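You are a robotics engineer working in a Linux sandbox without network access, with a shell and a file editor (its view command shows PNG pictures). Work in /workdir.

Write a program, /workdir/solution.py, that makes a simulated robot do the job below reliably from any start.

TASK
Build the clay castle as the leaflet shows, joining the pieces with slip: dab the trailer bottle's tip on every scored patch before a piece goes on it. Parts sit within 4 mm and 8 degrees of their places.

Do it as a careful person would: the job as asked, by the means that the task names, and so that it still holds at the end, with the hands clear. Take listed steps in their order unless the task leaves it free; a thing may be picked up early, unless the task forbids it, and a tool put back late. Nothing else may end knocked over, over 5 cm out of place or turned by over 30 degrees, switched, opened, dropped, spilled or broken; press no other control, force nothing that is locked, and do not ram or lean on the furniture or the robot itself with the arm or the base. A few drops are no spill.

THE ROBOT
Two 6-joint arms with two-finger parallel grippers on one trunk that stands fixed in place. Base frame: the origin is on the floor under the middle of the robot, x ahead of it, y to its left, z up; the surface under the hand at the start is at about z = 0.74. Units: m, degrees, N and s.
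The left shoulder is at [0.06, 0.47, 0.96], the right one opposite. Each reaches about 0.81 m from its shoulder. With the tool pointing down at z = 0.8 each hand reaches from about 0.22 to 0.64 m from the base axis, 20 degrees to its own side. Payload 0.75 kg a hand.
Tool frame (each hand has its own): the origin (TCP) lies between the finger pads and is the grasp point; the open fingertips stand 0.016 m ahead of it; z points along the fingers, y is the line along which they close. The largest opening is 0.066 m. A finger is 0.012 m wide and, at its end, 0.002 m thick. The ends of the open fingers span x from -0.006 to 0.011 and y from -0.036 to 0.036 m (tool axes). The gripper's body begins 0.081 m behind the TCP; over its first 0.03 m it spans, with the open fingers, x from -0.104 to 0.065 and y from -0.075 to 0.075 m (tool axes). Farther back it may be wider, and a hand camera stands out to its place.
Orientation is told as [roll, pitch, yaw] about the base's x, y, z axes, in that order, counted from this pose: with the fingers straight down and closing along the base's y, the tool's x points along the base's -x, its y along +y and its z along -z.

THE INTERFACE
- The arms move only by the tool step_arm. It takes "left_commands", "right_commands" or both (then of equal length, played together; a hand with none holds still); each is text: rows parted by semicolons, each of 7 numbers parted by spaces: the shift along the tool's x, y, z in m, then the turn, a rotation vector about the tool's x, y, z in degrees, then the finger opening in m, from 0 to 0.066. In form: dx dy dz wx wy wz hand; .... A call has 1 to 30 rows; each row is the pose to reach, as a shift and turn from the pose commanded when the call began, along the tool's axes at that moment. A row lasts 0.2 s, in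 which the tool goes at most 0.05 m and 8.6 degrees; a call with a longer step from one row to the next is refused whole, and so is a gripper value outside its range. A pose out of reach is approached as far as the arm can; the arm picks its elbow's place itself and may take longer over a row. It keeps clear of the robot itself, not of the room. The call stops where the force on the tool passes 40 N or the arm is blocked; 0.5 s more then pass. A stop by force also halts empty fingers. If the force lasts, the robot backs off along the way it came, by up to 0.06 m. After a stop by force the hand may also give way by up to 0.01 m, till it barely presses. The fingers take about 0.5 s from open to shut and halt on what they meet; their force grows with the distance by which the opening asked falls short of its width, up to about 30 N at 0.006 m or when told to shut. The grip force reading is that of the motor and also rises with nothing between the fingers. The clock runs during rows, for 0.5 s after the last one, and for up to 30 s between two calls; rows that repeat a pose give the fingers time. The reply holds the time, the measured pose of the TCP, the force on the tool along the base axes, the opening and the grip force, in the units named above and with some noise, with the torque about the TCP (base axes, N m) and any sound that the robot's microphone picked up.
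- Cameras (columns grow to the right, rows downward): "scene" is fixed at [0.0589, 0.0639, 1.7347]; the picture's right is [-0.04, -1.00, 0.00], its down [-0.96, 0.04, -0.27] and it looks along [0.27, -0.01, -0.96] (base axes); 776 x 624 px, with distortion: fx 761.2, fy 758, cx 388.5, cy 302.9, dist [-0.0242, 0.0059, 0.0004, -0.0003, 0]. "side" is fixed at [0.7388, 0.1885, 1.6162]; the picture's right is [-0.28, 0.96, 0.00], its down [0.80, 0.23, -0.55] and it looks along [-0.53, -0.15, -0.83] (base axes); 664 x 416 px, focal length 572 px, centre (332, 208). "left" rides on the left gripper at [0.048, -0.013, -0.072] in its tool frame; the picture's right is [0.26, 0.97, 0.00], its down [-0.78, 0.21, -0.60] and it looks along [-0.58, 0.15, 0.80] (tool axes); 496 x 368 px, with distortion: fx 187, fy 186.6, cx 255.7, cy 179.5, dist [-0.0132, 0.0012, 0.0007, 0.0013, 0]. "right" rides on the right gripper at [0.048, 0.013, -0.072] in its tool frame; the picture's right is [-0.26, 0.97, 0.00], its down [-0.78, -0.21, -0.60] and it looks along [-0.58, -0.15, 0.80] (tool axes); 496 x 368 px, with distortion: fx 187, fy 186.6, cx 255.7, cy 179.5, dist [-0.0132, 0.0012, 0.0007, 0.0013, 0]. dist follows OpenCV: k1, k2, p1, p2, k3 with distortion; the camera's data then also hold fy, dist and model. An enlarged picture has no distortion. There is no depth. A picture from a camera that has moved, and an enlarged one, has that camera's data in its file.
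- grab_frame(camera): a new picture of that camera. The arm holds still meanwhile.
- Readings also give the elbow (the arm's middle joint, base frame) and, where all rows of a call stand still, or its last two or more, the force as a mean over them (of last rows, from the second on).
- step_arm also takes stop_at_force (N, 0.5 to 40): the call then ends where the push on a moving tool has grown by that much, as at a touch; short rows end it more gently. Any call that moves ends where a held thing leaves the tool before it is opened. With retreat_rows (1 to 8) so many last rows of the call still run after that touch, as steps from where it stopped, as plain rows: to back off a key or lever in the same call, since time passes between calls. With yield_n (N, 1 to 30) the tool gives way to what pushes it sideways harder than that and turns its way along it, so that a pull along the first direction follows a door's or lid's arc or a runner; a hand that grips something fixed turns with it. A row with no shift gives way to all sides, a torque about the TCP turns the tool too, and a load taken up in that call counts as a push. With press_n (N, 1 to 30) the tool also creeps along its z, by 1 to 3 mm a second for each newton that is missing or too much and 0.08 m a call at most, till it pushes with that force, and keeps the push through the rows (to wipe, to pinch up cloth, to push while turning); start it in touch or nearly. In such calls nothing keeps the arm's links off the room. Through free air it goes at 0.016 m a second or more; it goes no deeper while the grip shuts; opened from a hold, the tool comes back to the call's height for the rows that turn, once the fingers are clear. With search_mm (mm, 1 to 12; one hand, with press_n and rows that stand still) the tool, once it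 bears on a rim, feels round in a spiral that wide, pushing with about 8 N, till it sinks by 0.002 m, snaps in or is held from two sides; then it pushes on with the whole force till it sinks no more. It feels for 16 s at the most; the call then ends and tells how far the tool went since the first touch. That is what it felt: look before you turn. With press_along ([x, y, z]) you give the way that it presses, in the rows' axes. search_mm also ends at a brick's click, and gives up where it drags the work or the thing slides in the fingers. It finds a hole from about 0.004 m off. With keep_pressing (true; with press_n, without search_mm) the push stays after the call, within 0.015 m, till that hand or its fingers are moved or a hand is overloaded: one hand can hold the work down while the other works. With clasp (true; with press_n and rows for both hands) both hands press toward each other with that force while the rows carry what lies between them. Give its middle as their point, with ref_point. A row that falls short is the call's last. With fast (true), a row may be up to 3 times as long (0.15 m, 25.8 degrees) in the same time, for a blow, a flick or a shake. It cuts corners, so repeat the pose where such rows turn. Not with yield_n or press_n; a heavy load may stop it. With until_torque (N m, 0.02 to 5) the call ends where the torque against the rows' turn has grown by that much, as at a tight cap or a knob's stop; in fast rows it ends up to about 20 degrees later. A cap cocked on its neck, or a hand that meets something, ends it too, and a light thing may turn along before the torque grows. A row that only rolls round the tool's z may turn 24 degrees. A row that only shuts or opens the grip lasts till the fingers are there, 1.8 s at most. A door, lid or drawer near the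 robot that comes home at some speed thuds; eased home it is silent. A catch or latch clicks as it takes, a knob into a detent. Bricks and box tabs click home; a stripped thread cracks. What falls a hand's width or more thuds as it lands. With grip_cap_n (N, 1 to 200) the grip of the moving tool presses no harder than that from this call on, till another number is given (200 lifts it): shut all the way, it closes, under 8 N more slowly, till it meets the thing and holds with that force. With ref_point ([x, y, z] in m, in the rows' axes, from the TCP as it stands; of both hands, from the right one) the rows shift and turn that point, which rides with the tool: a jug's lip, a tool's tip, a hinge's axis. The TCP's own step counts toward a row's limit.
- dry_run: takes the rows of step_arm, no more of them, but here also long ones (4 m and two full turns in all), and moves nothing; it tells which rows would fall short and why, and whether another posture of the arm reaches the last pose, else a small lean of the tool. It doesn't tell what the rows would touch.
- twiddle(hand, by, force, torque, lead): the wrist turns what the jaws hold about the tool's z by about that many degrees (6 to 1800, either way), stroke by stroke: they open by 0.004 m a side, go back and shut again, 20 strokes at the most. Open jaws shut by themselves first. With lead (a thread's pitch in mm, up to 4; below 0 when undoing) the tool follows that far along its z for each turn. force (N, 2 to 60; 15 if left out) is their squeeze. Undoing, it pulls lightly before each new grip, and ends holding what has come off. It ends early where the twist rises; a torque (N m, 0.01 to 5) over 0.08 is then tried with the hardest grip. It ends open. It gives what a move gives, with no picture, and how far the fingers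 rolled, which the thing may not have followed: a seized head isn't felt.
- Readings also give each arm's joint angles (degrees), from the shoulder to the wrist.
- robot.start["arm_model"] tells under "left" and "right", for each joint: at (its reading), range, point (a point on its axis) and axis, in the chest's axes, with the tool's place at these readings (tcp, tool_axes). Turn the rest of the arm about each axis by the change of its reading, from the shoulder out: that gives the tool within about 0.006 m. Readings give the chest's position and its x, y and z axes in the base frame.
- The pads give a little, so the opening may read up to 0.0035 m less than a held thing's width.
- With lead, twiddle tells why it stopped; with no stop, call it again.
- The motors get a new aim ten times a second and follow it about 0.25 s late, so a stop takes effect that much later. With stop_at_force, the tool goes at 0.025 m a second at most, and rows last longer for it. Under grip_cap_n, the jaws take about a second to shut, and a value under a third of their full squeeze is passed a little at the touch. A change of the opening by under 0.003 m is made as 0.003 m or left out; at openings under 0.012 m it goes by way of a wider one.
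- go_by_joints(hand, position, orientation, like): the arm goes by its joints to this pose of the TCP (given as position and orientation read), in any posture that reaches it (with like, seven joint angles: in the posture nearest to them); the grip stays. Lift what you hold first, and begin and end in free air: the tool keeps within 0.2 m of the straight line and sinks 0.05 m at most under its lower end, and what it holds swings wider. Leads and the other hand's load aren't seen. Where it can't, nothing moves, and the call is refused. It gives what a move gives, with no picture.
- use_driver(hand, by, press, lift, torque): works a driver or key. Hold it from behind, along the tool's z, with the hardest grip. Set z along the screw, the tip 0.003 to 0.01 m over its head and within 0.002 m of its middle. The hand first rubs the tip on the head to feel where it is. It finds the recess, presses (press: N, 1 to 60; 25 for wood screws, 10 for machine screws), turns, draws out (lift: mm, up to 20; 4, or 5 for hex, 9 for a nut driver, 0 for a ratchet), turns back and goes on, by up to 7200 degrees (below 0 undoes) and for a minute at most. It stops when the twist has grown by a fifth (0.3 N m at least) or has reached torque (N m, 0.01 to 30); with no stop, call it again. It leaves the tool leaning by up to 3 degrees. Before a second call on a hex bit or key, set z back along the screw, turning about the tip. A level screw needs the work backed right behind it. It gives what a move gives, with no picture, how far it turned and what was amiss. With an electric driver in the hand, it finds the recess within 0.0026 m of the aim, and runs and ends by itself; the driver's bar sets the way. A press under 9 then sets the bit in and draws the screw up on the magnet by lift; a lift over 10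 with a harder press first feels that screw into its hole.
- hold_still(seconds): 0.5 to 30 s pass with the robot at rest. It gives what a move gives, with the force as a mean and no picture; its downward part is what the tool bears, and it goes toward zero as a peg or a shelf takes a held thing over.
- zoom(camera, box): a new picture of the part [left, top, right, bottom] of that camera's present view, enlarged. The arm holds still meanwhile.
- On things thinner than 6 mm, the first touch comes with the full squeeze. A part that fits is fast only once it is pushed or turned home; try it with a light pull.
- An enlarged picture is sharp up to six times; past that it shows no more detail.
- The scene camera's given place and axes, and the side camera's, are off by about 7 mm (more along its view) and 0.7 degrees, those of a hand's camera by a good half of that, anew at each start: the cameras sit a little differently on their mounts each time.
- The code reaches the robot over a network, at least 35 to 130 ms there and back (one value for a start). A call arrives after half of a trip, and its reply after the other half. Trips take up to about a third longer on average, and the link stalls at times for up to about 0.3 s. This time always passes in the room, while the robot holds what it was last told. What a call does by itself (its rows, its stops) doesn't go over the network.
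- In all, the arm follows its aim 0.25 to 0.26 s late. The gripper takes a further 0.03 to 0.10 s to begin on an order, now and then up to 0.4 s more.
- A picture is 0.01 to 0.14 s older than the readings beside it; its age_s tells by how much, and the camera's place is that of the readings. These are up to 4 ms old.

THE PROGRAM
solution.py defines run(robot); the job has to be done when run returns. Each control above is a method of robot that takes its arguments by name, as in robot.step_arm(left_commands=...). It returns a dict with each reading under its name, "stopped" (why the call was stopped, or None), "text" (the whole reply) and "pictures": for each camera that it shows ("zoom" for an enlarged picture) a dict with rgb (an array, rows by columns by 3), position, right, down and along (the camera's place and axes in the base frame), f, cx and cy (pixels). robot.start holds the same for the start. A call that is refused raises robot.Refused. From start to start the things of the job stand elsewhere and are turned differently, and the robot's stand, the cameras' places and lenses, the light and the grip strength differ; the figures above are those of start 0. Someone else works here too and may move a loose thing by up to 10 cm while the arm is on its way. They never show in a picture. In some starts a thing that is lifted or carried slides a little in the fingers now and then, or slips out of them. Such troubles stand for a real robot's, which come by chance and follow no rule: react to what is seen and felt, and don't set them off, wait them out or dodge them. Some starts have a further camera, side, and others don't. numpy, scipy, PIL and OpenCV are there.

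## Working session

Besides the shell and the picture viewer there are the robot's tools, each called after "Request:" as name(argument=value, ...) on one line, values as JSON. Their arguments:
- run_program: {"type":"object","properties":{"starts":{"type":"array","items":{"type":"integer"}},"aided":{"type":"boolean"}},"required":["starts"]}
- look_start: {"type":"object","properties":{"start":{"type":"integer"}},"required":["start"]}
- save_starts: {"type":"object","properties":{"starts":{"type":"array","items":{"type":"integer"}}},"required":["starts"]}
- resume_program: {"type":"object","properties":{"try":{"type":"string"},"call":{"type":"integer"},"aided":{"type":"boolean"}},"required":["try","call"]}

Start 0 reads:
t: 0.0
left_position: [0.4661, 0.37, 0.9803]
left_orientation: [0.2, 1.2, -0.1]
left_ft_force: [-0.5, 0.2, -0.2]
left_torque: [0.02, 0.02, 0.04]
left_opening: 0.066
left_grip_force: 0.1
left_joint angles: [13.8, 13.6, 0.0, 87.6, 0.1, 80.1, 13.7]
left_elbow: [0.1838, 0.4389, 1.2381]
right_position: [0.2847, -0.0449, 1.0505]
right_orientation: [-1.1, 0.6, 0.5]
right_ft_force: [-0.1, 0.3, 0.1]
right_torque: [0.0, -0.01, -0.06]
right_opening: 0.066
right_grip_force: 0.0
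right_joint angles: [62.1, 27.1, 0.0, 53.3, 0.1, 100.9, 61.6]
right_elbow: [0.1492, -0.3019, 1.1999]
chest position: [0.0001, -0.0, 0.9601]
chest axes: [[1.0, 0.0, 0.0], [0.0, 1.0, 0.0], [0.0, 0.0, 1.0]]
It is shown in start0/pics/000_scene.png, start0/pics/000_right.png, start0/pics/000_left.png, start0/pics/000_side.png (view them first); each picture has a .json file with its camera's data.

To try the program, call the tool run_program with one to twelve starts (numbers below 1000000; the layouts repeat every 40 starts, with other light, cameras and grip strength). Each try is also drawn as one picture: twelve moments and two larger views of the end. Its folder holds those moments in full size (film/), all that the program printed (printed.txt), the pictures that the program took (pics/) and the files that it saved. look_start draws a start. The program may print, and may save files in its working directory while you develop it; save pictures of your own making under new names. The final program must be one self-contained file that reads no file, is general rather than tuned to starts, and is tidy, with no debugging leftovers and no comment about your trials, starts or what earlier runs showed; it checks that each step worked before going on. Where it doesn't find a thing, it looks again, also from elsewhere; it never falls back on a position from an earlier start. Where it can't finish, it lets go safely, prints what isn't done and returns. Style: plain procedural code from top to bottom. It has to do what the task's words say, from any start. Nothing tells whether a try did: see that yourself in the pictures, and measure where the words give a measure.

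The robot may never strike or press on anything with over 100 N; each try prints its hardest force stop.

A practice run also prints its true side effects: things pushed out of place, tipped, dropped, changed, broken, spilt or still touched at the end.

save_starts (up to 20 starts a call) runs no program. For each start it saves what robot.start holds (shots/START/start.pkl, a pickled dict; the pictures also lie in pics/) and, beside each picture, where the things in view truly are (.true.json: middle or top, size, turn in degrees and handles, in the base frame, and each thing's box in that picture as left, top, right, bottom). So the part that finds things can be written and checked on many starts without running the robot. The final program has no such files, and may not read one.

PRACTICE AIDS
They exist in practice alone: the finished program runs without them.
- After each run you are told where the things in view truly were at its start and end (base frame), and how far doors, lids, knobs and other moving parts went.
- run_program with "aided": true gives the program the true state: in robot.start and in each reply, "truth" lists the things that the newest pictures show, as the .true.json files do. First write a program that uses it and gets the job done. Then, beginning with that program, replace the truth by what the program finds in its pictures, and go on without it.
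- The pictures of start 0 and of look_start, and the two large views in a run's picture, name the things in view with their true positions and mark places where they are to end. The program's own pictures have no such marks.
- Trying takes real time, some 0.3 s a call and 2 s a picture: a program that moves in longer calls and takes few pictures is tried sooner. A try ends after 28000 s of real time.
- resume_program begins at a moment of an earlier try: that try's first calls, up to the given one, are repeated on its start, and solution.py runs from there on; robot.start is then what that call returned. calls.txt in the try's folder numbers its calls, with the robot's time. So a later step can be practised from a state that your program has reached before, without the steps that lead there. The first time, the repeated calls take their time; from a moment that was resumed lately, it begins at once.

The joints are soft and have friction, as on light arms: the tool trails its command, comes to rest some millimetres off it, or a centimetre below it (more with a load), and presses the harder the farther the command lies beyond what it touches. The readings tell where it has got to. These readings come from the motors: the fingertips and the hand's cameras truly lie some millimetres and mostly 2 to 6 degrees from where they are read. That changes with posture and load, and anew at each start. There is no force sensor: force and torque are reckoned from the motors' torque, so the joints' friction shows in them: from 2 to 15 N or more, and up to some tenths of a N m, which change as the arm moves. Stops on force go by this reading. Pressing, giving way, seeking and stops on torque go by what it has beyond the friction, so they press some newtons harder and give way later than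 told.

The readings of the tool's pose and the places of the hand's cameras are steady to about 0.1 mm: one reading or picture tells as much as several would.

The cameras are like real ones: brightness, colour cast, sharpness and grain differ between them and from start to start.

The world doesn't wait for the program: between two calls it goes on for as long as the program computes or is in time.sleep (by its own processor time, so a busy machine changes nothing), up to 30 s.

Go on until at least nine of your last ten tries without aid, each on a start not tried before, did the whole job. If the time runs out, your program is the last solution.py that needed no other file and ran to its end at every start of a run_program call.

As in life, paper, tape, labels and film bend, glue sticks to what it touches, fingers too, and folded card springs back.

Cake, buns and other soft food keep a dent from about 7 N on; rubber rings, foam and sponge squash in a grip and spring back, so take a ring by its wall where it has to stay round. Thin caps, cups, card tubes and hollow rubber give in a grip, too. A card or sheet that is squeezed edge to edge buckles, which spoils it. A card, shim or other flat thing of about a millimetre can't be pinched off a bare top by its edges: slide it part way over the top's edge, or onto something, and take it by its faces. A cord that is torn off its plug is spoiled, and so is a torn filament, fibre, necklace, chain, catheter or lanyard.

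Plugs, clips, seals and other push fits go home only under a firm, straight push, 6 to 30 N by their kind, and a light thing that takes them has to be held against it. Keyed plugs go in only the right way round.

```bash
cd /workdir; ls -laR . | head -50; nproc; free -g; python3 -c "import cv2,scipy,numpy;print(cv2.__version__,scipy.__version__,numpy.__version__)"; cat start0/pics/*.json
```

```text
.:
total 16
drwxr-xr-x  4 agent agent 4096 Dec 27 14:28 .
drwxr-xr-x 22 root  root  4096 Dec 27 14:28 ..
drwxr-xr-x  2 agent agent 4096 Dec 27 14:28 pics
drwxr-xr-x  3 agent agent 4096 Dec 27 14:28 start0

./pics:
total 8
drwxr-xr-x 2 agent agent 4096 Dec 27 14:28 .
drwxr-xr-x 4 agent agent 4096 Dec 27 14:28 ..

./start0:
total 12
drwxr-xr-x 3 agent agent 4096 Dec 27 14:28 .
drwxr-xr-x 4 agent agent 4096 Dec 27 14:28 ..
drwxr-xr-x 2 agent agent 4096 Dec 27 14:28 pics

./start0/pics:
total 1684
drwxr-xr-x 2 agent agent   4096 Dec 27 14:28 .
drwxr-xr-x 3 agent agent   4096 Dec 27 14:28 ..
-rw-r--r-- 1 agent agent    276 Jan  1  1970 000_left.json
-rw-r--r-- 1 agent agent 261810 Jan  1  1970 000_left.png
-rw-r--r-- 1 agent agent    279 Jan  1  1970 000_right.json
-rw-r--r-- 1 agent agent 286827 Jan  1  1970 000_right.png
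-rw-r--r-- 1 agent agent    278 Jan  1  1970 000_scene.json
-rw-r--r-- 1 agent agent 723446 Jan  1  1970 000_scene.png
-rw-r--r-- 1 agent agent    196 Jan  1  1970 000_side.json
-rw-r--r-- 1 agent agent 420423 Jan  1  1970 000_side.png
2
               total        used        free      shared  buff/cache   available
Mem:               3           0           3           0           0           3
Swap:              0           0           0
4.12.0 1.16.1 2.3.5
{"position": [0.4195, 0.3575, 1.0532], "right": [-0.2534, 0.9674, 0.0077], "down": [0.7868, 0.2014, 0.5833], "along": [0.5627, 0.1539, -0.8122], "f": 187.0, "cx": 255.7, "cy": 179.5, "fy": 186.6, "dist": [-0.0132, 0.0012, 0.0007, 0.0013, 0], "model": "radial", "age_s": 0.036}{"position": [0.2365, -0.0311, 1.1234], "right": [0.2488, 0.9683, -0.0211], "down": [0.7825, -0.1882, 0.5936], "along": [0.5708, -0.1643, -0.8045], "f": 187.0, "cx": 255.7, "cy": 179.5, "fy": 186.6, "dist": [-0.0132, 0.0012, 0.0007, 0.0013, 0], "model": "radial", "age_s": 0.028}{"position": [0.0589, 0.0639, 1.7347], "right": [-0.0407, -0.9992, 0.0], "down": [-0.9608, 0.0391, -0.2744], "along": [0.2742, -0.0112, -0.9616], "f": 761.2, "cx": 388.5, "cy": 302.9, "fy": 758.0, "dist": [-0.0242, 0.0059, 0.0004, -0.0003, 0], "model": "radial", "age_s": 0.058}{"position": [0.7388, 0.1885, 1.6162], "right": [-0.279, 0.9603, 0.0], "down": [0.8001, 0.2325, -0.5529], "along": [-0.531, -0.1543, -0.8332], "f": 571.5, "cx": 332.0, "cy": 208.0, "age_s": 0.088}
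```

View /workdir/start0/pics/000_scene.png

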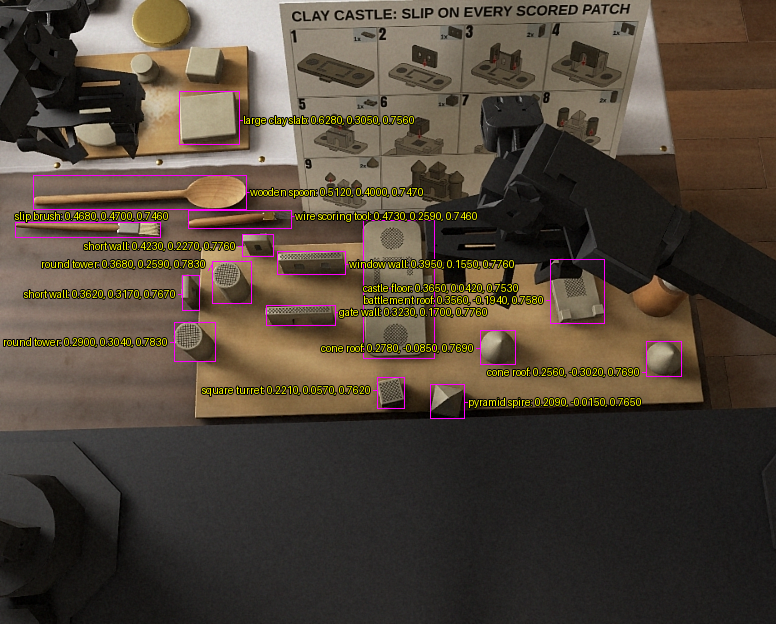

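View /workdir/start0/pics/000_right.png

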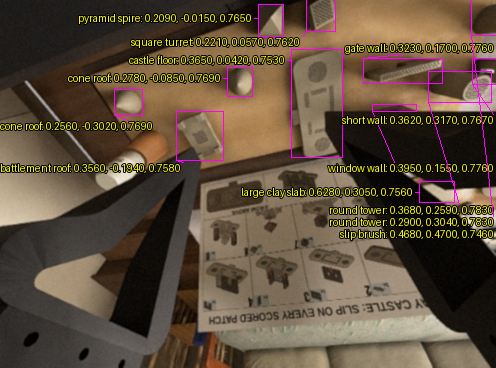

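View /workdir/start0/pics/000_left.png

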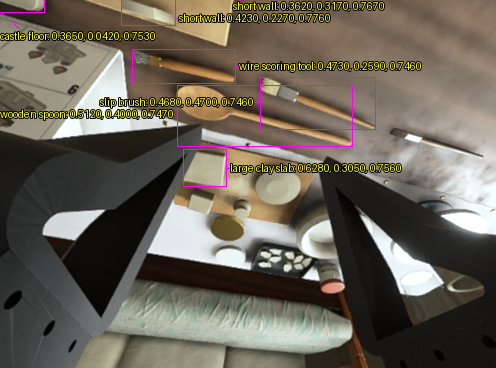

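View /workdir/start0/pics/000_side.png

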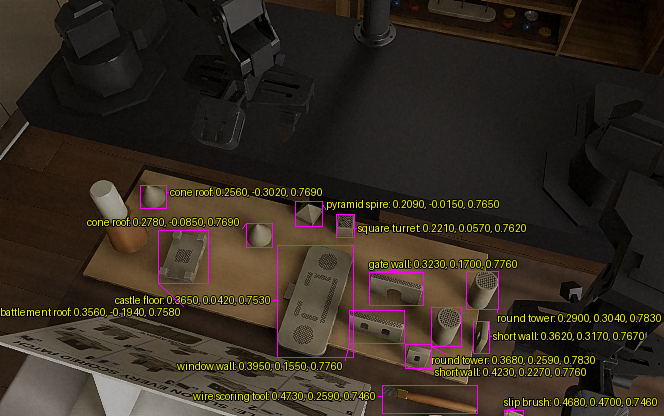

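Request:
save_starts(starts=[0,1,2,3,4,5,6,7,8,9,10,11,12,13,14,15,16,17,18,19])

```text
shots/0: start.pkl, pics/000_scene.true.json, pics/000_right.true.json, pics/000_left.true.json, pics/000_side.true.json
shots/1: start.pkl, pics/000_scene.true.json, pics/000_right.true.json, pics/000_left.true.json, pics/000_side.true.json
shots/2: start.pkl, pics/000_scene.true.json, pics/000_right.true.json, pics/000_left.true.json, pics/000_side.true.json
shots/3: start.pkl, pics/000_scene.true.json, pics/000_right.true.json, pics/000_left.true.json, pics/000_side.true.json
shots/4: start.pkl, pics/000_scene.true.json, pics/000_right.true.json, pics/000_left.true.json, pics/000_side.true.json
shots/5: start.pkl, pics/000_scene.true.json, pics/000_right.true.json, pics/000_left.true.json, pics/000_side.true.json
shots/6: start.pkl, pics/000_scene.true.json, pics/000_right.true.json, pics/000_left.true.json, pics/000_side.true.json
shots/7: start.pkl, pics/000_scene.true.json, pics/000_right.true.json, pics/000_left.true.json, pics/000_side.true.json
shots/8: start.pkl, pics/000_scene.true.json, pics/000_right.true.json, pics/000_left.true.json, pics/000_side.true.json
shots/9: start.pkl, pics/000_scene.true.json, pics/000_right.true.json, pics/000_left.true.json, pics/000_side.true.json
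shots/10: start.pkl, pics/000_scene.true.json, pics/000_right.true.json, pics/000_left.true.json, pics/000_side.true.json
shots/11: start.pkl, pics/000_scene.true.json, pics/000_right.true.json, pics/000_left.true.json, pics/000_side.true.json
shots/12: start.pkl, pics/000_scene.true.json, pics/000_right.true.json, pics/000_left.true.json, pics/000_side.true.json
shots/13: start.pkl, pics/000_scene.true.json, pics/000_right.true.json, pics/000_left.true.json, pics/000_side.true.json
shots/14: start.pkl, pics/000_scene.true.json, pics/000_right.true.json, pics/000_left.true.json, pics/000_side.true.json
shots/15: start.pkl, pics/000_scene.true.json, pics/000_right.true.json, pics/000_left.true.json, pics/000_side.true.json
shots/16: start.pkl, pics/000_scene.true.json, pics/000_right.true.json, pics/000_left.true.json, pics/000_side.true.json
shots/17: start.pkl, pics/000_scene.true.json, pics/000_right.true.json, pics/000_left.true.json, pics/000_side.true.json
shots/18: start.pkl, pics/000_scene.true.json, pics/000_right.true.json, pics/000_left.true.json, pics/000_side.true.json
shots/19: start.pkl, pics/000_scene.true.json, pics/000_right.true.json, pics/000_left.true.json, pics/000_side.true.json
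```

Request:
save_starts(starts=[20,21,22,23,24,25,26,27,28,29,30,31,32,33,34,35,36,37,38,39])

```text
shots/20: start.pkl, pics/000_scene.true.json, pics/000_right.true.json, pics/000_left.true.json, pics/000_side.true.json
shots/21: start.pkl, pics/000_scene.true.json, pics/000_right.true.json, pics/000_left.true.json, pics/000_side.true.json
shots/22: start.pkl, pics/000_scene.true.json, pics/000_right.true.json, pics/000_left.true.json, pics/000_side.true.json
shots/23: start.pkl, pics/000_scene.true.json, pics/000_right.true.json, pics/000_left.true.json, pics/000_side.true.json
shots/24: start.pkl, pics/000_scene.true.json, pics/000_right.true.json, pics/000_left.true.json, pics/000_side.true.json
shots/25: start.pkl, pics/000_scene.true.json, pics/000_right.true.json, pics/000_left.true.json, pics/000_side.true.json
shots/26: start.pkl, pics/000_scene.true.json, pics/000_right.true.json, pics/000_left.true.json, pics/000_side.true.json
shots/27: start.pkl, pics/000_scene.true.json, pics/000_right.true.json, pics/000_left.true.json, pics/000_side.true.json
shots/28: start.pkl, pics/000_scene.true.json, pics/000_right.true.json, pics/000_left.true.json, pics/000_side.true.json
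shots/29: start.pkl, pics/000_scene.true.json, pics/000_right.true.json, pics/000_left.true.json, pics/000_side.true.json
shots/30: start.pkl, pics/000_scene.true.json, pics/000_right.true.json, pics/000_left.true.json, pics/000_side.true.json
shots/31: start.pkl, pics/000_scene.true.json, pics/000_right.true.json, pics/000_left.true.json, pics/000_side.true.json
shots/32: start.pkl, pics/000_scene.true.json, pics/000_right.true.json, pics/000_left.true.json, pics/000_side.true.json
shots/33: start.pkl, pics/000_scene.true.json, pics/000_right.true.json, pics/000_left.true.json, pics/000_side.true.json
shots/34: start.pkl, pics/000_scene.true.json, pics/000_right.true.json, pics/000_left.true.json, pics/000_side.true.json
shots/35: start.pkl, pics/000_scene.true.json, pics/000_right.true.json, pics/000_left.true.json, pics/000_side.true.json
shots/36: start.pkl, pics/000_scene.true.json, pics/000_right.true.json, pics/000_left.true.json, pics/000_side.true.json
shots/37: start.pkl, pics/000_scene.true.json, pics/000_right.true.json, pics/000_left.true.json, pics/000_side.true.json
shots/38: start.pkl, pics/000_scene.true.json, pics/000_right.true.json, pics/000_left.true.json, pics/000_side.true.json
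shots/39: start.pkl, pics/000_scene.true.json, pics/000_right.true.json, pics/000_left.true.json, pics/000_side.true.json
```

```bash
cd /workdir; ls -R shots/0; cat shots/0/pics/000_scene.true.json; echo; python3 -c "
import pickle
d=pickle.load(open('shots/0/start.pkl','rb'))
for k,v in d.items():
    if k=='pictures':
        for c,p in v.items(): print(c,{a:(b.shape if a=='rgb' else b) for a,b in p.items()})
    else: print(k,v)
"
```

```text
shots/0:
pics
start.pkl

shots/0/pics:
000_left.json
000_left.png
000_left.true.json
000_right.json
000_right.png
000_right.true.json
000_scene.json
000_scene.png
000_scene.true.json
000_side.json
000_side.png
000_side.true.json
{"time_s": 0.0, "things": [{"name": "castle floor", "centre": [0.365, 0.042, 0.753], "size": [0.19, 0.093, 0.01], "yaw": 0.0, "tilt": 0, "foot_top_z": [0.748, 0.758], "box": [363, 220, 434, 358]}, {"name": "gate wall", "centre": [0.323, 0.17, 0.776], "size": [0.084, 0.01, 0.055], "yaw": -90.0, "tilt": 0, "foot_top_z": [0.748, 0.803], "box": [266, 305, 335, 325]}, {"name": "window wall", "centre": [0.395, 0.155, 0.776], "size": [0.084, 0.01, 0.055], "yaw": -90.0, "tilt": 0, "foot_top_z": [0.748, 0.803], "box": [277, 251, 345, 274]}, {"name": "short wall", "centre": [0.362, 0.317, 0.767], "size": [0.032, 0.01, 0.055], "yaw": 2.0, "tilt": 0, "foot_top_z": [0.739, 0.794], "box": [182, 275, 199, 310]}, {"name": "round tower", "centre": [0.368, 0.259, 0.783], "size": [0.036, 0.036, 0.07], "yaw": -143.0, "tilt": 0, "foot_top_z": [0.748, 0.818], "box": [212, 261, 251, 303]}, {"name": "cone roof", "centre": [0.278, -0.085, 0.769], "size": [0.044, 0.044, 0.041], "yaw": -125.0, "tilt": 0, "foot_top_z": [0.748, 0.789], "box": [480, 330, 515, 364]}, {"name": "short wall", "centre": [0.423, 0.227, 0.776], "size": [0.032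, 0.01, 0.055], "yaw": 91.0, "tilt": 0, "foot_top_z": [0.748, 0.803], "box": [242, 234, 273, 256]}, {"name": "round tower", "centre": [0.29, 0.304, 0.783], "size": [0.036, 0.036, 0.07], "yaw": 139.0, "tilt": 0, "foot_top_z": [0.748, 0.818], "box": [174, 322, 215, 361]}, {"name": "cone roof", "centre": [0.256, -0.302, 0.769], "size": [0.044, 0.044, 0.041], "yaw": 139.0, "tilt": 0, "foot_top_z": [0.748, 0.789], "box": [646, 341, 681, 376]}, {"name": "battlement roof", "centre": [0.356, -0.194, 0.758], "size": [0.088, 0.058, 0.019], "yaw": 7.0, "tilt": 0, "foot_top_z": [0.748, 0.767], "box": [550, 259, 604, 323]}, {"name": "square turret", "centre": [0.221, 0.057, 0.762], "size": [0.03, 0.03, 0.028], "yaw": -169.0, "tilt": 0, "foot_top_z": [0.748, 0.776], "box": [377, 377, 404, 408]}, {"name": "pyramid spire", "centre": [0.209, -0.015, 0.765], "size": [0.036, 0.036, 0.034], "yaw": -13.0, "tilt": 0, "foot_top_z": [0.748, 0.782], "box": [430, 384, 464, 418]}, {"name": "wooden spoon", "centre": [0.512, 0.4, 0.747], "size": [0.299, 0.048, 0.016], "yaw": -89.0, "tilt": 0, "foot_top_z": [0.739, 0.755], "handles": [[0.511, 0.459, 0.746]], "box": [33, 175, 246, 209]}, {"name": "slip brush", "centre": [0.468, 0.47, 0.746], "size": [0.2, 0.018, 0.012], "yaw": -93.0, "tilt": 2, "foot_top_z": [0.737, 0.755], "box": [15, 222, 160, 237]}, {"name": "wire scoring tool", "centre": [0.473, 0.259, 0.746], "size": [0.142, 0.014, 0.012], "yaw": -86.0, "tilt": 9, "foot_top_z": [0.738, 0.753], "box": [188, 210, 291, 228]}, {"name": "large clay slab", "centre": [0.628, 0.305, 0.756], "size": [0.08, 0.07, 0.014], "yaw": -85.0, "tilt": 0, "foot_top_z": [0.749, 0.763], "box": [179, 91, 239, 144]}]}
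stopped None
text t: 0.0
left_position: [0.4661, 0.37, 0.9803]
left_orientation: [0.2, 1.2, -0.1]
left_ft_force: [-0.5, 0.2, -0.2]
left_torque: [0.02, 0.02, 0.04]
left_opening: 0.066
left_grip_force: 0.1
left_joint angles: [13.8, 13.6, 0.0, 87.6, 0.1, 80.1, 13.7]
left_elbow: [0.1838, 0.4389, 1.2381]
right_position: [0.2847, -0.0449, 1.0505]
right_orientation: [-1.1, 0.6, 0.5]
right_ft_force: [-0.1, 0.3, 0.1]
right_torque: [0.0, -0.01, -0.06]
right_opening: 0.066
right_grip_force: 0.0
right_joint angles: [62.1, 27.1, 0.0, 53.3, 0.1, 100.9, 61.6]
right_elbow: [0.1492, -0.3019, 1.1999]
chest position: [0.0001, -0.0, 0.9601]
chest axes: [[1.0, 0.0, 0.0], [0.0, 1.0, 0.0], [0.0, 0.0, 1.0]]
t 0.0
left_position [0.4661, 0.37, 0.9803]
left_orientation [0.2, 1.2, -0.1]
left_ft_force [-0.5, 0.2, -0.2]
left_torque [0.02, 0.02, 0.04]
left_opening 0.066
left_grip_force 0.1
left_joint angles [13.8, 13.6, 0.0, 87.6, 0.1, 80.1, 13.7]
left_elbow [0.1838, 0.4389, 1.2381]
right_position [0.2847, -0.0449, 1.0505]
right_orientation [-1.1, 0.6, 0.5]
right_ft_force [-0.1, 0.3, 0.1]
right_torque [0.0, -0.01, -0.06]
right_opening 0.066
right_grip_force 0.0
right_joint angles [62.1, 27.1, 0.0, 53.3, 0.1, 100.9, 61.6]
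right_elbow [0.1492, -0.3019, 1.1999]
chest position [0.0001, -0.0, 0.9601]
chest axes [[1.0, 0.0, 0.0], [0.0, 1.0, 0.0], [0.0, 0.0, 1.0]]
scene {'position': array([0.0589, 0.0639, 1.7347]), 'right': array([-0.0407, -0.9992,  0.    ]), 'down': array([-0.9608,  0.0391, -0.2744]), 'along': array([ 0.2742, -0.0112, -0.9616]), 'f': 761.2, 'cx': 388.5, 'cy': 302.9, 'fy': 758.0, 'dist': array([-0.0242,  0.0059,  0.0004, -0.0003,  0.    ]), 'model': 'radial', 'age_s': 0.058, 'rgb': (624, 776, 3)}
right {'position': array([ 0.2365, -0.0311,  1.1234]), 'right': array([ 0.2488,  0.9683, -0.0211]), 'down': array([ 0.7825, -0.1882,  0.5936]), 'along': array([ 0.5708, -0.1643, -0.8045]), 'f': 187.0, 'cx': 255.7, 'cy': 179.5, 'fy': 186.6, 'dist': array([-0.0132,  0.0012,  0.0007,  0.0013,  0.    ]), 'model': 'radial', 'age_s': 0.028, 'rgb': (368, 496, 3)}
left {'position': array([0.4195, 0.3575, 1.0532]), 'right': array([-0.2534,  0.9674,  0.0077]), 'down': array([0.7868, 0.2014, 0.5833]), 'along': array([ 0.5627,  0.1539, -0.8122]), 'f': 187.0, 'cx': 255.7, 'cy': 179.5, 'fy': 186.6, 'dist': array([-0.0132,  0.0012,  0.0007,  0.0013,  0.    ]), 'model': 'radial', 'age_s': 0.036, 'rgb': (368, 496, 3)}
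side {'position': array([0.7388, 0.1885, 1.6162]), 'right': array([-0.279 ,  0.9603,  0.    ]), 'down': array([ 0.8001,  0.2325, -0.5529]), 'along': array([-0.531 , -0.1543, -0.8332]), 'f': 571.5, 'cx': 332.0, 'cy': 208.0, 'age_s': 0.088, 'rgb': (416, 664, 3)}
arm_model {'left': {'at': [13.81, 13.55, 0.0, 87.57, 0.05, 80.11, 13.68], 'range': [[-175.0, 175.0], [-104.0, 70.0], [0.0, 0.0], [2.0, 178.0], [-175.0, 175.0], [-105.0, 126.0], [-175.0, 175.0]], 'point': [[0.06, 0.47, -0.048], [0.06, 0.47, 0.0], [0.06, 0.47, 0.0], [0.1845, 0.4394, 0.2777], [0.3751, 0.3926, 0.2391], [0.4704, 0.3692, 0.2198], [0.4681, 0.3696, 0.1151]], 'axis': [[0.0, 0.0, -1.0], [0.2386, 0.9711, 0.0], [0.0, 0.0, 0.0], [0.2386, 0.9711, 0.0], [-0.9529, 0.2342, 0.1928], [0.2385, 0.9712, -0.0009], [0.0211, -0.0043, 0.9998]], 'slides': [False, False, False, False, False, False, False], 'tcp': [0.4662, 0.37, 0.0201], 'tool_axes': [[-0.9998, 0.0012, 0.0203], [0.0013, 1.0, 0.0043], [-0.0203, 0.0043, -0.9998]]}, 'right': {'at': [62.13, 27.07, 0.0, 53.32, 0.1, 100.86, 61.59], 'range': [[-175.0, 175.0], [-104.0, 70.0], [0.0, 0.0], [2.0, 178.0], [-175.0, 175.0], [-105.0, 126.0], [-175.0, 175.0]], 'point': [[0.06, -0.47, -0.0481], [0.06, -0.47, 0.0], [0.06, -0.47, 0.0], [0.1486, -0.3024, 0.24], [0.2408, -0.1281, 0.2734], [0.2869, -0.041, 0.2901], [0.2857, -0.0429, 0.1854]], 'axis': [[0.0, 0.0, 1.0], [-0.884, 0.4675, 0.0], [0.0, 0.0, 0.0], [-0.884, 0.4675, 0.0], [0.461, 0.8716, 0.1669], [-0.8841, 0.4673, 0.0017], [-0.0117, -0.0185, -0.9998]], 'slides': [False, False, False, False, False, False, False], 'tcp': [0.2847, -0.0447, 0.0904], 'tool_axes': [[-0.9999, -0.0088, 0.0111], [-0.009, 0.9998, -0.0184], [-0.0109, -0.0185, -0.9998]]}}
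```

```bash
cd /workdir; cat > mont.py <<'E'
import sys,cv2,numpy as np
def mont(files,out,cols,scale=1.0,crop=None):
    ims=[]
    for f in files:
        im=cv2.imread(f) if isinstance(f,str) else f
        if im is None: im=np.zeros((100,100,3),np.uint8)
        if crop: im=im[crop[1]:crop[3],crop[0]:crop[2]]
        if scale!=1: im=cv2.resize(im,None,fx=scale,fy=scale,interpolation=cv2.INTER_AREA if scale<1 else cv2.INTER_CUBIC)
        ims.append(im)
    h=max(i.shape[0] for i in ims);w=max(i.shape[1] for i in ims)
    rows=(len(ims)+cols-1)//cols
    M=np.zeros((rows*h,cols*w,3),np.uint8)
    for k,i in enumerate(ims):
        M[k//cols*h:k//cols*h+i.shape[0],k%cols*w:k%cols*w+i.shape[1]]=i
    cv2.imwrite(out,M)
E
python3 -c "
from mont import *
mont([f'shots/{i}/pics/000_scene.png' for i in range(1,7)],'/tmp/a.png',3,0.85)
mont([f'shots/{i}/pics/000_scene.png' for i in range(7,13)],'/tmp/b.png',3,0.85)
"
python3 - <<'E'
import pickle,json
for i in range(40):
    d=pickle.load(open(f'/workdir/shots/{i}/start.pkl','rb'))
    print(i,d['left_position'],d['right_position'],d['chest position'],list(d['pictures']),d['pictures']['scene']['position'],d['pictures']['scene']['rgb'].shape,d['pictures']['scene']['f'],d['pictures']['left']['f'],d['pictures']['left']['rgb'].shape)
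E
```

```text
0 [0.4661, 0.37, 0.9803] [0.2847, -0.0449, 1.0505] [0.0001, -0.0, 0.9601] ['scene', 'right', 'left', 'side'] [0.0589 0.0639 1.7347] (624, 776, 3) 761.2 187.0 (368, 496, 3)
1 [0.3297, 0.1278, 1.0547] [0.3586, -0.2133, 0.9986] [0.0, 0.0, 0.9599] ['scene', 'right', 'left', 'side'] [ 0.618  -0.1816  1.6802] (624, 776, 3) 700.6 187.0 (368, 496, 3)
2 [0.3476, 0.0576, 0.9556] [0.3856, -0.2923, 1.0848] [-0.0, 0.0, 0.96] ['scene', 'right', 'left', 'side'] [ 0.5189 -0.0555  1.6853] (624, 776, 3) 774.2 187.0 (368, 496, 3)
3 [0.3481, 0.0605, 1.034] [0.3791, -0.3443, 0.9861] [-0.0001, -0.0, 0.9601] ['scene', 'right', 'left', 'side'] [ 0.1407 -0.176   1.7122] (624, 776, 3) 722.1 187.0 (368, 496, 3)
4 [0.285, 0.0491, 1.0419] [0.3833, -0.2936, 1.0317] [0.0, 0.0001, 0.9602] ['scene', 'right', 'left', 'side'] [ 0.0412 -0.1214  1.7272] (624, 776, 3) 731.6 187.0 (368, 496, 3)
5 [0.3524, -0.0047, 0.9555] [0.4229, -0.4153, 1.0033] [0.0, -0.0001, 0.9599] ['scene', 'right', 'left', 'side'] [-0.     -0.2067  2.056 ] (624, 776, 3) 833.1 187.0 (368, 496, 3)
6 [0.3334, 0.1186, 1.0477] [0.3096, -0.1712, 1.0764] [0.0, 0.0001, 0.96] ['scene', 'right', 'left', 'side'] [-0.0148  0.1402  1.6595] (624, 776, 3) 659.0 187.0 (368, 496, 3)
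7 [0.3449, 0.0756, 1.0001] [0.355, -0.2194, 1.0251] [0.0, -0.0001, 0.96] ['scene', 'right', 'left', 'side'] [0.4147 0.2062 2.0604] (624, 776, 3) 833.1 187.0 (368, 496, 3)
8 [0.318, 0.1557, 1.0575] [0.3605, -0.2105, 1.0571] [-0.0, -0.0, 0.9601] ['scene', 'right', 'left', 'side'] [0.742  0.2125 2.0297] (624, 776, 3) 833.1 187.0 (368, 496, 3)
9 [0.3881, 0.2409, 1.0511] [0.3303, -0.1242, 0.988] [-0.0001, -0.0, 0.96] ['scene', 'right', 'left', 'side'] [0.4853 0.0439 1.7609] (624, 776, 3) 663.7 187.0 (368, 496, 3)
10 [0.3692, 0.1954, 1.0148] [0.3299, -0.124, 1.0032] [-0.0001, -0.0, 0.96] ['scene', 'right', 'left', 'side'] [ 0.1121 -0.0877  1.7068] (624, 776, 3) 738.3 187.0 (368, 496, 3)
11 [0.2741, 0.0937, 1.0645] [0.3214, -0.1472, 1.059] [0.0, 0.0, 0.96] ['scene', 'right', 'left', 'side'] [ 0.5389 -0.2458  1.7418] (624, 776, 3) 576.8 187.0 (368, 496, 3)
12 [0.3552, 0.2208, 1.0086] [0.3434, -0.0772, 1.0044] [0.0001, -0.0, 0.96] ['scene', 'right', 'left', 'side'] [-0.2149 -0.0174  2.0248] (624, 776, 3) 833.1 187.0 (368, 496, 3)
13 [0.3673, 0.1979, 0.9957] [0.3159, -0.1573, 1.0742] [-0.0001, -0.0, 0.96] ['scene', 'right', 'left', 'side'] [ 0.0785 -0.0588  2.0289] (624, 776, 3) 833.1 187.0 (368, 496, 3)
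14 [0.388, 0.1528, 0.9781] [0.3736, -0.1856, 1.0159] [-0.0002, -0.0002, 0.9599] ['scene', 'right', 'left', 'side'] [ 0.1724 -0.0349  1.7328] (624, 776, 3) 720.4 187.0 (368, 496, 3)
15 [0.3219, 0.146, 1.0219] [0.2807, -0.0676, 1.0463] [-0.0001, 0.0002, 0.96] ['scene', 'right', 'left', 'side'] [ 0.5006 -0.0747  2.0614] (624, 776, 3) 833.1 187.0 (368, 496, 3)
16 [0.2871, -0.018, 0.9557] [0.3169, -0.3996, 1.0485] [0.0001, 0.0001, 0.96] ['scene', 'right', 'left', 'side'] [ 0.047  -0.0342  1.7205] (624, 776, 3) 833.1 187.0 (368, 496, 3)
17 [0.2827, 0.0623, 1.0551] [0.3104, -0.1697, 1.0576] [0.0001, 0.0002, 0.96] ['scene', 'right', 'left', 'side'] [0.4731 0.0201 1.7779] (624, 776, 3) 810.2 187.0 (368, 496, 3)
18 [0.359, 0.2142, 1.0567] [0.2784, -0.0779, 1.0828] [0.0001, -0.0001, 0.96] ['scene', 'right', 'left', 'side'] [ 0.2053 -0.108   1.7138] (624, 776, 3) 742.5 187.0 (368, 496, 3)
19 [0.3507, 0.031, 0.9557] [0.3194, -0.2698, 1.074] [0.0002, 0.0, 0.9602] ['scene', 'right', 'left', 'side'] [0.0752 0.1526 2.0568] (624, 776, 3) 833.1 187.0 (368, 496, 3)
20 [0.3452, 0.0746, 1.0189] [0.3553, -0.2204, 1.0413] [0.0001, -0.0001, 0.9601] ['scene', 'right', 'left', 'side'] [ 0.3005 -0.2041  1.7804] (624, 776, 3) 681.6 187.0 (368, 496, 3)
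21 [0.3694, 0.1952, 1.0176] [0.3355, -0.1079, 1.0125] [0.0001, -0.0001, 0.96] ['scene', 'right', 'left', 'side'] [0.1149 0.1337 1.7346] (624, 776, 3) 597.9 187.0 (368, 496, 3)
22 [0.343, 0.0841, 0.9767] [0.3903, -0.2441, 1.0361] [-0.0002, -0.0, 0.96] ['scene', 'right', 'left', 'side'] [ 0.0552 -0.0415  1.6892] (624, 776, 3) 796.1 187.0 (368, 496, 3)
23 [0.3494, 0.0476, 1.0102] [0.3812, -0.261, 1.0159] [-0.0001, 0.0002, 0.9601] ['scene', 'right', 'left', 'side'] [0.3643 0.1214 2.0782] (624, 776, 3) 833.1 187.0 (368, 496, 3)
24 [0.4104, 0.2234, 1.0019] [0.3699, -0.1926, 1.0145] [-0.0001, -0.0, 0.9599] ['scene', 'right', 'left', 'side'] [0.1627 0.0243 1.7508] (624, 776, 3) 772.5 187.0 (368, 496, 3)
25 [0.3357, 0.1103, 1.0075] [0.264, -0.1179, 1.0651] [-0.0, 0.0001, 0.9599] ['scene', 'right', 'left', 'side'] [ 0.509  -0.1415  1.7089] (624, 776, 3) 698.7 187.0 (368, 496, 3)
26 [0.3404, 0.0929, 1.0154] [0.4042, -0.2498, 1.0104] [0.0001, 0.0, 0.96] ['scene', 'right', 'left', 'side'] [-0.0722 -0.233   2.0092] (624, 776, 3) 833.1 187.0 (368, 496, 3)
27 [0.322, 0.147, 1.033] [0.3251, -0.1381, 1.0285] [0.0, -0.0, 0.9601] ['scene', 'right', 'left', 'side'] [ 0.6086 -0.1289  1.6919] (624, 776, 3) 659.5 187.0 (368, 496, 3)
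28 [0.3138, 0.1651, 1.0453] [0.2652, -0.115, 1.0765] [0.0002, -0.0, 0.96] ['scene', 'right', 'left', 'side'] [ 0.6746 -0.0096  2.0627] (624, 776, 3) 833.1 187.0 (368, 496, 3)
29 [0.3382, 0.1013, 0.9963] [0.3553, -0.2193, 1.033] [-0.0, -0.0001, 0.96] ['scene', 'right', 'left', 'side'] [0.558  0.0878 1.7454] (624, 776, 3) 674.7 187.0 (368, 496, 3)
30 [0.4113, 0.2174, 1.0014] [0.2754, -0.0879, 1.0798] [-0.0002, 0.0, 0.9599] ['scene', 'right', 'left', 'side'] [-0.0939  0.0411  1.9934] (624, 776, 3) 833.1 187.0 (368, 496, 3)
31 [0.3816, 0.1704, 0.9893] [0.3533, -0.2225, 1.0154] [-0.0, -0.0001, 0.9601] ['scene', 'right', 'left', 'side'] [ 0.1542 -0.0715  1.7065] (624, 776, 3) 733.3 187.0 (368, 496, 3)
32 [0.3308, 0.1247, 1.0136] [0.3274, -0.1321, 0.9997] [0.0, 0.0, 0.96] ['scene', 'right', 'left', 'side'] [ 0.4629 -0.1325  1.745 ] (624, 776, 3) 601.0 187.0 (368, 496, 3)
33 [0.3307, 0.1244, 0.9984] [0.3876, -0.1518, 0.9768] [0.0001, 0.0001, 0.9598] ['scene', 'right', 'left', 'side'] [-0.0251 -0.0701  2.0352] (624, 776, 3) 833.1 187.0 (368, 496, 3)
34 [0.3426, 0.0835, 0.9923] [0.3793, -0.2532, 1.0107] [-0.0001, 0.0001, 0.9601] ['scene', 'right', 'left', 'side'] [ 0.191  -0.1194  1.7245] (624, 776, 3) 692.7 187.0 (368, 496, 3)
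35 [0.3433, 0.0812, 0.9863] [0.4007, -0.2787, 1.0072] [0.0, -0.0, 0.9599] ['scene', 'right', 'left', 'side'] [ 0.0655 -0.1987  1.7125] (624, 776, 3) 672.5 187.0 (368, 496, 3)
36 [0.2727, 0.0976, 1.0636] [0.3421, -0.2395, 1.0632] [0.0, -0.0, 0.9599] ['scene', 'right', 'left', 'side'] [ 0.0183 -0.0276  1.6697] (624, 776, 3) 796.6 187.0 (368, 496, 3)
37 [0.3764, 0.18, 1.0027] [0.3251, -0.1378, 0.9855] [-0.0001, -0.0, 0.96] ['scene', 'right', 'left', 'side'] [0.0818 0.0458 1.6709] (624, 776, 3) 782.0 187.0 (368, 496, 3)
38 [0.3515, -0.0058, 0.9542] [0.3559, -0.3231, 1.0721] [-0.0001, -0.0001, 0.96] ['scene', 'right', 'left', 'side'] [ 0.5123 -0.0535  1.7463] (624, 776, 3) 726.5 187.0 (368, 496, 3)
39 [0.3218, 0.1463, 1.0005] [0.3329, -0.116, 1.0272] [0.0003, -0.0, 0.9601] ['scene', 'right', 'left', 'side'] [ 0.1326 -0.1201  1.715 ] (624, 776, 3) 764.1 187.0 (368, 496, 3)
```

View /tmp/a.png

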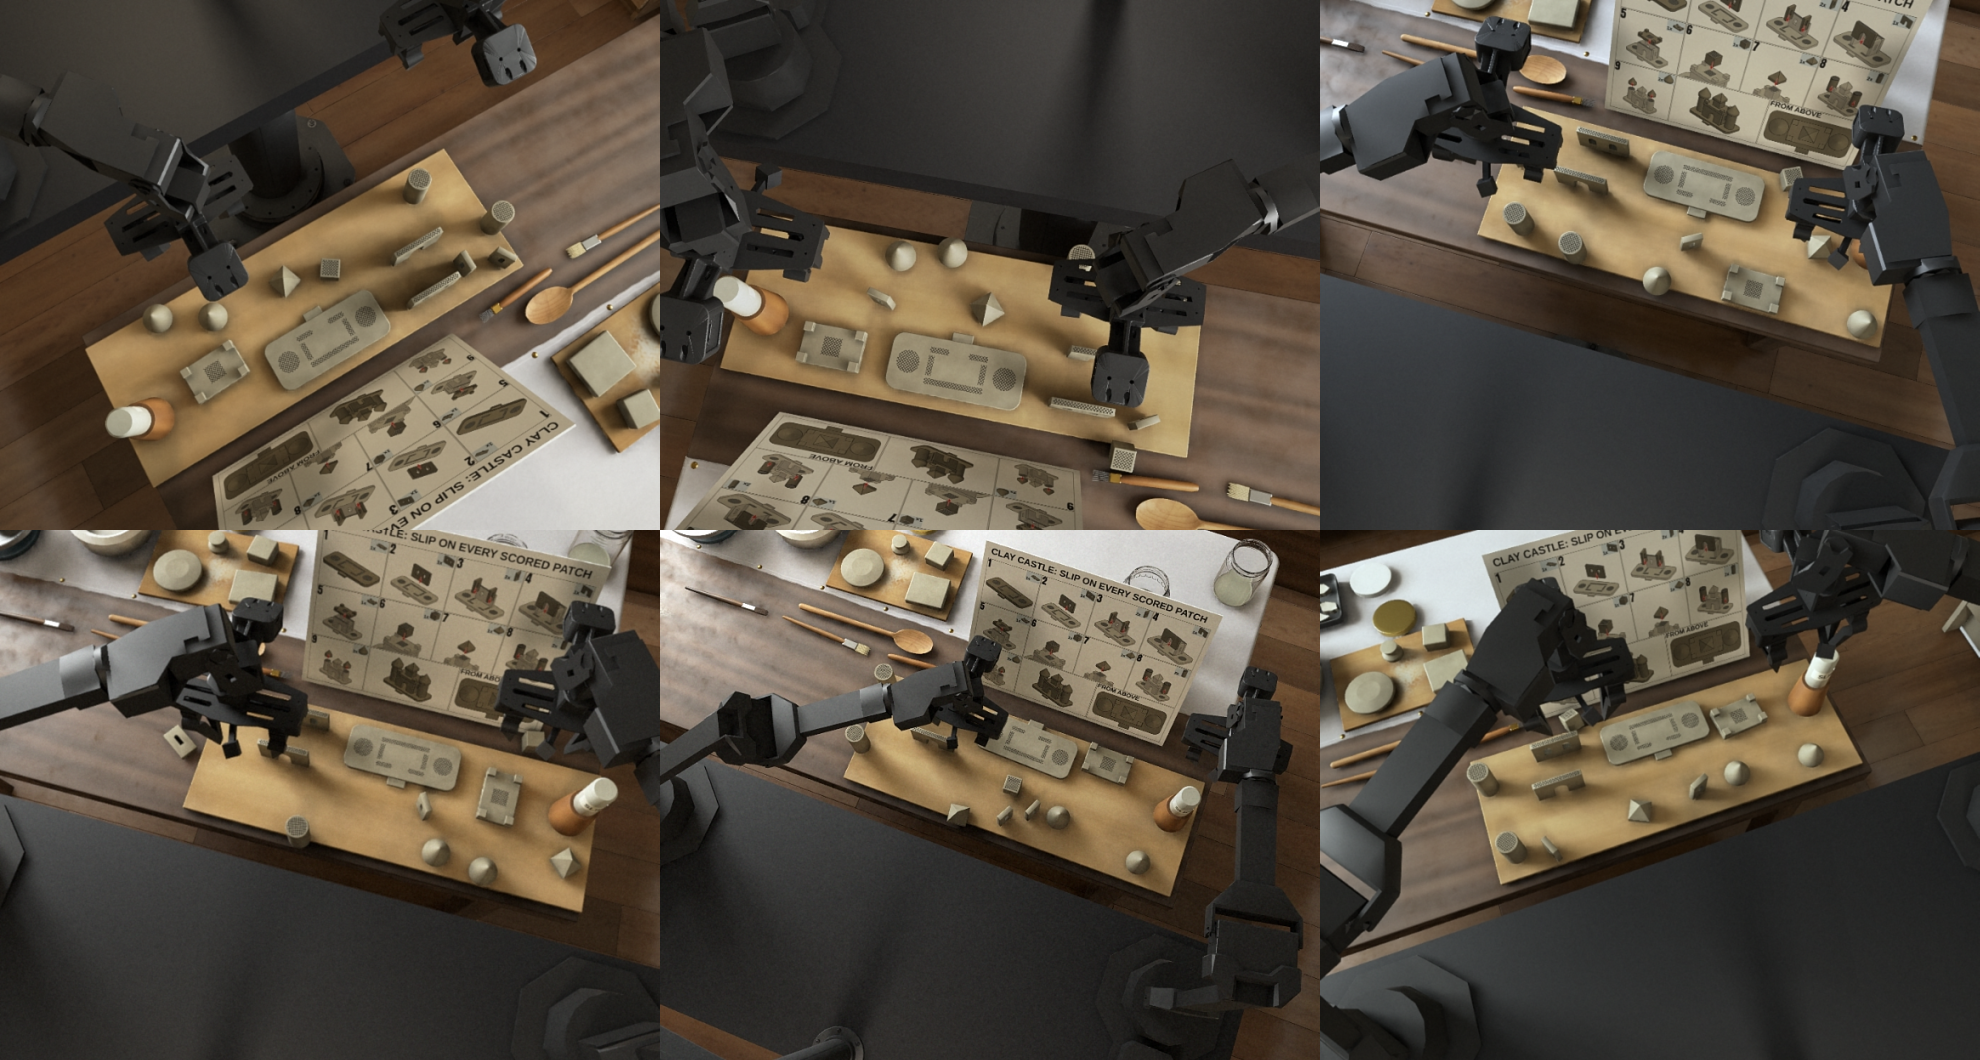

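```bash
cd /workdir; python3 - <<'E'
import pickle,json,glob,collections
allt={}
for i in range(40):
    th={}
    for f in glob.glob(f'shots/{i}/pics/*.true.json'):
        for t in json.load(open(f))['things']:
            th[(t['name'],tuple(t['centre']))]=t
    allt[i]=list(th.values())
json.dump(allt,open('truth_all.json','w'))
by=collections.defaultdict(list)
for i,l in allt.items():
    for t in l: by[t['name']].append((i,t))
import numpy as np
for n,l in by.items():
    c=np.array([t['centre'] for i,t in l]); s=np.array([t['size'] for i,t in l])
    print(n,len(l),c.min(0),c.max(0),s.min(0),s.max(0),'tilt',max(t['tilt'] for i,t in l))
for n in ['castle floor','gate wall','window wall','battlement roof']:
    print(n,[(i,t['centre'][:2],t['yaw']) for i,t in by[n]])
print([ (n,l[0][1]) for n,l in by.items() if 'bottle' in n or 'trail' in n])
E
```

```text
castle floor 40 [ 0.365 -0.177  0.753] [0.538 0.042 0.753] [0.19  0.093 0.01 ] [0.19  0.093 0.01 ] tilt 0
gate wall 40 [0.323 0.013 0.776] [0.481 0.22  0.776] [0.084 0.01  0.055] [0.084 0.01  0.055] tilt 0
window wall 40 [ 0.395 -0.002  0.776] [0.553 0.205 0.776] [0.084 0.01  0.055] [0.084 0.01  0.055] tilt 0
short wall 80 [ 0.209 -0.277  0.744] [0.639 0.356 0.776] [0.032 0.01  0.055] [0.032 0.01  0.055] tilt 107
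round tower 80 [ 0.215 -0.061  0.757] [0.626 0.405 0.783] [0.036 0.036 0.07 ] [0.036 0.036 0.07 ] tilt 101
cone roof 80 [ 0.205 -0.47   0.769] [0.497 0.195 0.769] [0.044 0.044 0.041] [0.044 0.044 0.041] tilt 0
battlement roof 40 [ 0.327 -0.348  0.758] [ 0.544 -0.124  0.758] [0.088 0.058 0.019] [0.088 0.058 0.019] tilt 0
square turret 40 [ 0.211 -0.343  0.754] [0.554 0.389 0.762] [0.03  0.03  0.028] [0.03  0.03  0.028] tilt 90
pyramid spire 40 [ 0.209 -0.426  0.765] [0.478 0.307 0.765] [0.036 0.036 0.034] [0.036 0.036 0.034] tilt 0
wooden spoon 3 [0.512 0.35  0.747] [0.512 0.4   0.747] [0.299 0.048 0.016] [0.299 0.048 0.016] tilt 0
slip brush 2 [0.468 0.42  0.746] [0.468 0.47  0.746] [0.2   0.018 0.012] [0.2   0.018 0.012] tilt 2
wire scoring tool 30 [0.472 0.109 0.746] [0.626 0.311 0.747] [0.142 0.014 0.012] [0.142 0.014 0.012] tilt 69
large clay slab 2 [0.628 0.305 0.756] [0.628 0.305 0.756] [0.08  0.07  0.014] [0.08  0.07  0.014] tilt 0
slip trailer bottle 39 [ 0.345 -0.462  0.829] [ 0.502 -0.255  0.829] [0.038 0.038 0.138] [0.038 0.038 0.138] tilt 0
clay pieces board 36 [ 0.315 -0.177  0.744] [0.473 0.03  0.744] [0.66  0.235 0.009] [0.66  0.235 0.009] tilt 0
trailer stand 37 [ 0.345 -0.462  0.786] [ 0.502 -0.255  0.786] [0.064 0.064 0.076] [0.064 0.064 0.076] tilt 0
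castle leaflet 11 [ 0.572 -0.19   0.873] [0.716 0.01  0.873] [0.42  0.193 0.265] [0.42  0.193 0.265] tilt 0
castle floor [(0, [0.365, 0.042], 0.0), (1, [0.526, -0.135], -90.0), (2, [0.419, -0.12], -90.0), (3, [0.476, -0.177], -90.0), (4, [0.417, -0.135], -90.0), (5, [0.438, -0.103], 88.0), (6, [0.418, -0.02], -90.0), (7, [0.418, -0.07], -90.0), (8, [0.518, -0.052], -90.0), (9, [0.538, 0.031], -76.0), (10, [0.523, -0.095], -90.0), (11, [0.372, -0.054], -88.0), (12, [0.369, 0.03], -90.0), (13, [0.368, -0.07], -90.0), (14, [0.468, -0.02], -90.0), (15, [0.469, -0.02], -90.0), (16, [0.397, -0.168], 93.0), (17, [0.418, -0.02], -90.0), (18, [0.469, 0.03], -90.0), (19, [0.517, -0.136], -93.0), (20, [0.445, -0.156], 92.0), (21, [0.468, -0.02], -90.0), (22, [0.418, -0.12], -90.0), (23, [0.373, -0.069], -91.0), (24, [0.468, -0.02], -90.0), (25, [0.493, -0.026], 100.0), (26, [0.469, -0.12], -90.0), (27, [0.469, 0.03], -90.0), (28, [0.419, -0.02], -90.0), (29, [0.472, -0.054], -89.0), (30, [0.368, -0.02], -90.0), (31, [0.468, -0.02], -90.0), (32, [0.514, -0.026], -176.0), (33, [0.424, 0.008], -89.0), (34, [0.518, -0.02], -90.0), (35, [0.389, -0.159], -92.0), (36, [0.418, -0.02], -90.0), (37, [0.476, 0.029], -90.0), (38, [0.418, -0.12], -90.0), (39, [0.418, -0.02], -90.0)]
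gate wall [(0, [0.323, 0.17], -90.0), (1, [0.481, 0.055], -90.0), (2, [0.373, 0.07], -90.0), (3, [0.432, 0.013], -90.0), (4, [0.372, 0.055], -90.0), (5, [0.373, 0.07], -90.0), (6, [0.373, 0.17], -90.0), (7, [0.373, 0.12], -90.0), (8, [0.472, 0.138], -90.0), (9, [0.473, 0.22], -90.0), (10, [0.478, 0.095], -90.0), (11, [0.373, 0.12], -90.0), (12, [0.323, 0.22], -90.0), (13, [0.323, 0.12], -90.0), (14, [0.423, 0.17], -90.0), (15, [0.423, 0.17], -90.0), (16, [0.323, 0.02], -90.0), (17, [0.373, 0.17], -90.0), (18, [0.423, 0.22], -90.0), (19, [0.473, 0.07], -90.0), (20, [0.423, 0.07], -90.0), (21, [0.423, 0.17], -90.0), (22, [0.373, 0.07], -90.0), (23, [0.331, 0.122], -91.0), (24, [0.423, 0.17], -90.0), (25, [0.423, 0.17], -90.0), (26, [0.423, 0.07], -90.0), (27, [0.423, 0.22], -90.0), (28, [0.373, 0.17], -90.0), (29, [0.423, 0.135], -89.0), (30, [0.323, 0.17], -90.0), (31, [0.423, 0.17], -90.0), (32, [0.473, 0.12], -90.0), (33, [0.377, 0.197], -89.0), (34, [0.473, 0.17], -90.0), (35, [0.323, 0.02], -90.0), (36, [0.373, 0.17], -90.0), (37, [0.43, 0.219], -90.0), (38, [0.373, 0.07], -90.0), (39, [0.373, 0.17], -90.0)]
window wall [(0, [0.395, 0.155], -90.0), (1, [0.553, 0.04], -90.0), (2, [0.445, 0.055], -90.0), (3, [0.504, -0.002], -90.0), (4, [0.444, 0.039], -90.0), (5, [0.445, 0.055], -90.0), (6, [0.445, 0.155], -90.0), (7, [0.445, 0.105], -90.0), (8, [0.544, 0.123], -90.0), (9, [0.545, 0.205], -90.0), (10, [0.55, 0.08], -90.0), (11, [0.445, 0.105], -90.0), (12, [0.395, 0.205], -90.0), (13, [0.395, 0.105], -90.0), (14, [0.495, 0.155], -90.0), (15, [0.495, 0.155], -90.0), (16, [0.395, 0.005], -90.0), (17, [0.445, 0.155], -90.0), (18, [0.495, 0.205], -90.0), (19, [0.545, 0.055], -90.0), (20, [0.495, 0.055], -90.0), (21, [0.495, 0.155], -90.0), (22, [0.445, 0.055], -90.0), (23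, [0.403, 0.106], -91.0), (24, [0.495, 0.155], -90.0), (25, [0.495, 0.155], -90.0), (26, [0.495, 0.055], -90.0), (27, [0.495, 0.205], -90.0), (28, [0.445, 0.155], -90.0), (29, [0.495, 0.121], -89.0), (30, [0.395, 0.155], -90.0), (31, [0.495, 0.155], -90.0), (32, [0.545, 0.105], -90.0), (33, [0.449, 0.183], -89.0), (34, [0.545, 0.155], -90.0), (35, [0.395, 0.005], -90.0), (36, [0.445, 0.155], -90.0), (37, [0.502, 0.204], -90.0), (38, [0.445, 0.055], -90.0), (39, [0.445, 0.155], -90.0)]
battlement roof [(0, [0.356, -0.194], 7.0), (1, [0.488, -0.306], 93.0), (2, [0.425, -0.298], -90.0), (3, [0.338, -0.293], 90.0), (4, [0.395, -0.304], 178.0), (5, [0.449, -0.261], -92.0), (6, [0.404, -0.174], 96.0), (7, [0.425, -0.248], -90.0), (8, [0.544, -0.242], -70.0), (9, [0.525, -0.148], -90.0), (10, [0.509, -0.26], 79.0), (11, [0.397, -0.248], -94.0), (12, [0.375, -0.148], -90.0), (13, [0.327, -0.233], 116.0), (14, [0.496, -0.192], -149.0), (15, [0.508, -0.196], 162.0), (16, [0.375, -0.348], -90.0), (17, [0.43, -0.175], 93.0), (18, [0.509, -0.128], -170.0), (19, [0.509, -0.305], -90.0), (20, [0.461, -0.319], -12.0), (21, [0.513, -0.188], -65.0), (22, [0.425, -0.298], -90.0), (23, [0.342, -0.264], 160.0), (24, [0.367, -0.207], 37.0), (25, [0.475, -0.198], -90.0), (26, [0.411, -0.287], -2.0), (27, [0.44, -0.14], -19.0), (28, [0.46, -0.198], 111.0), (29, [0.453, -0.218], 150.0), (30, [0.375, -0.198], -90.0), (31, [0.475, -0.198], -90.0), (32, [0.525, -0.248], -90.0), (33, [0.426, -0.195], -179.0), (34, [0.543, -0.187], -40.0), (35, [0.375, -0.348], -90.0), (36, [0.455, -0.166], -177.0), (37, [0.334, -0.124], 80.0), (38, [0.465, -0.283], 173.0), (39, [0.423, -0.21], -18.0)]
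[('slip trailer bottle', {'name': 'slip trailer bottle', 'centre': [0.502, -0.42, 0.829], 'size': [0.038, 0.038, 0.138], 'yaw': -90.0, 'tilt': 0, 'foot_top_z': [0.76, 0.898]}), ('trailer stand', {'name': 'trailer stand', 'centre': [0.502, -0.42, 0.786], 'size': [0.064, 0.064, 0.076], 'yaw': -90.0, 'tilt': 0, 'foot_top_z': [0.748, 0.824]})]
```

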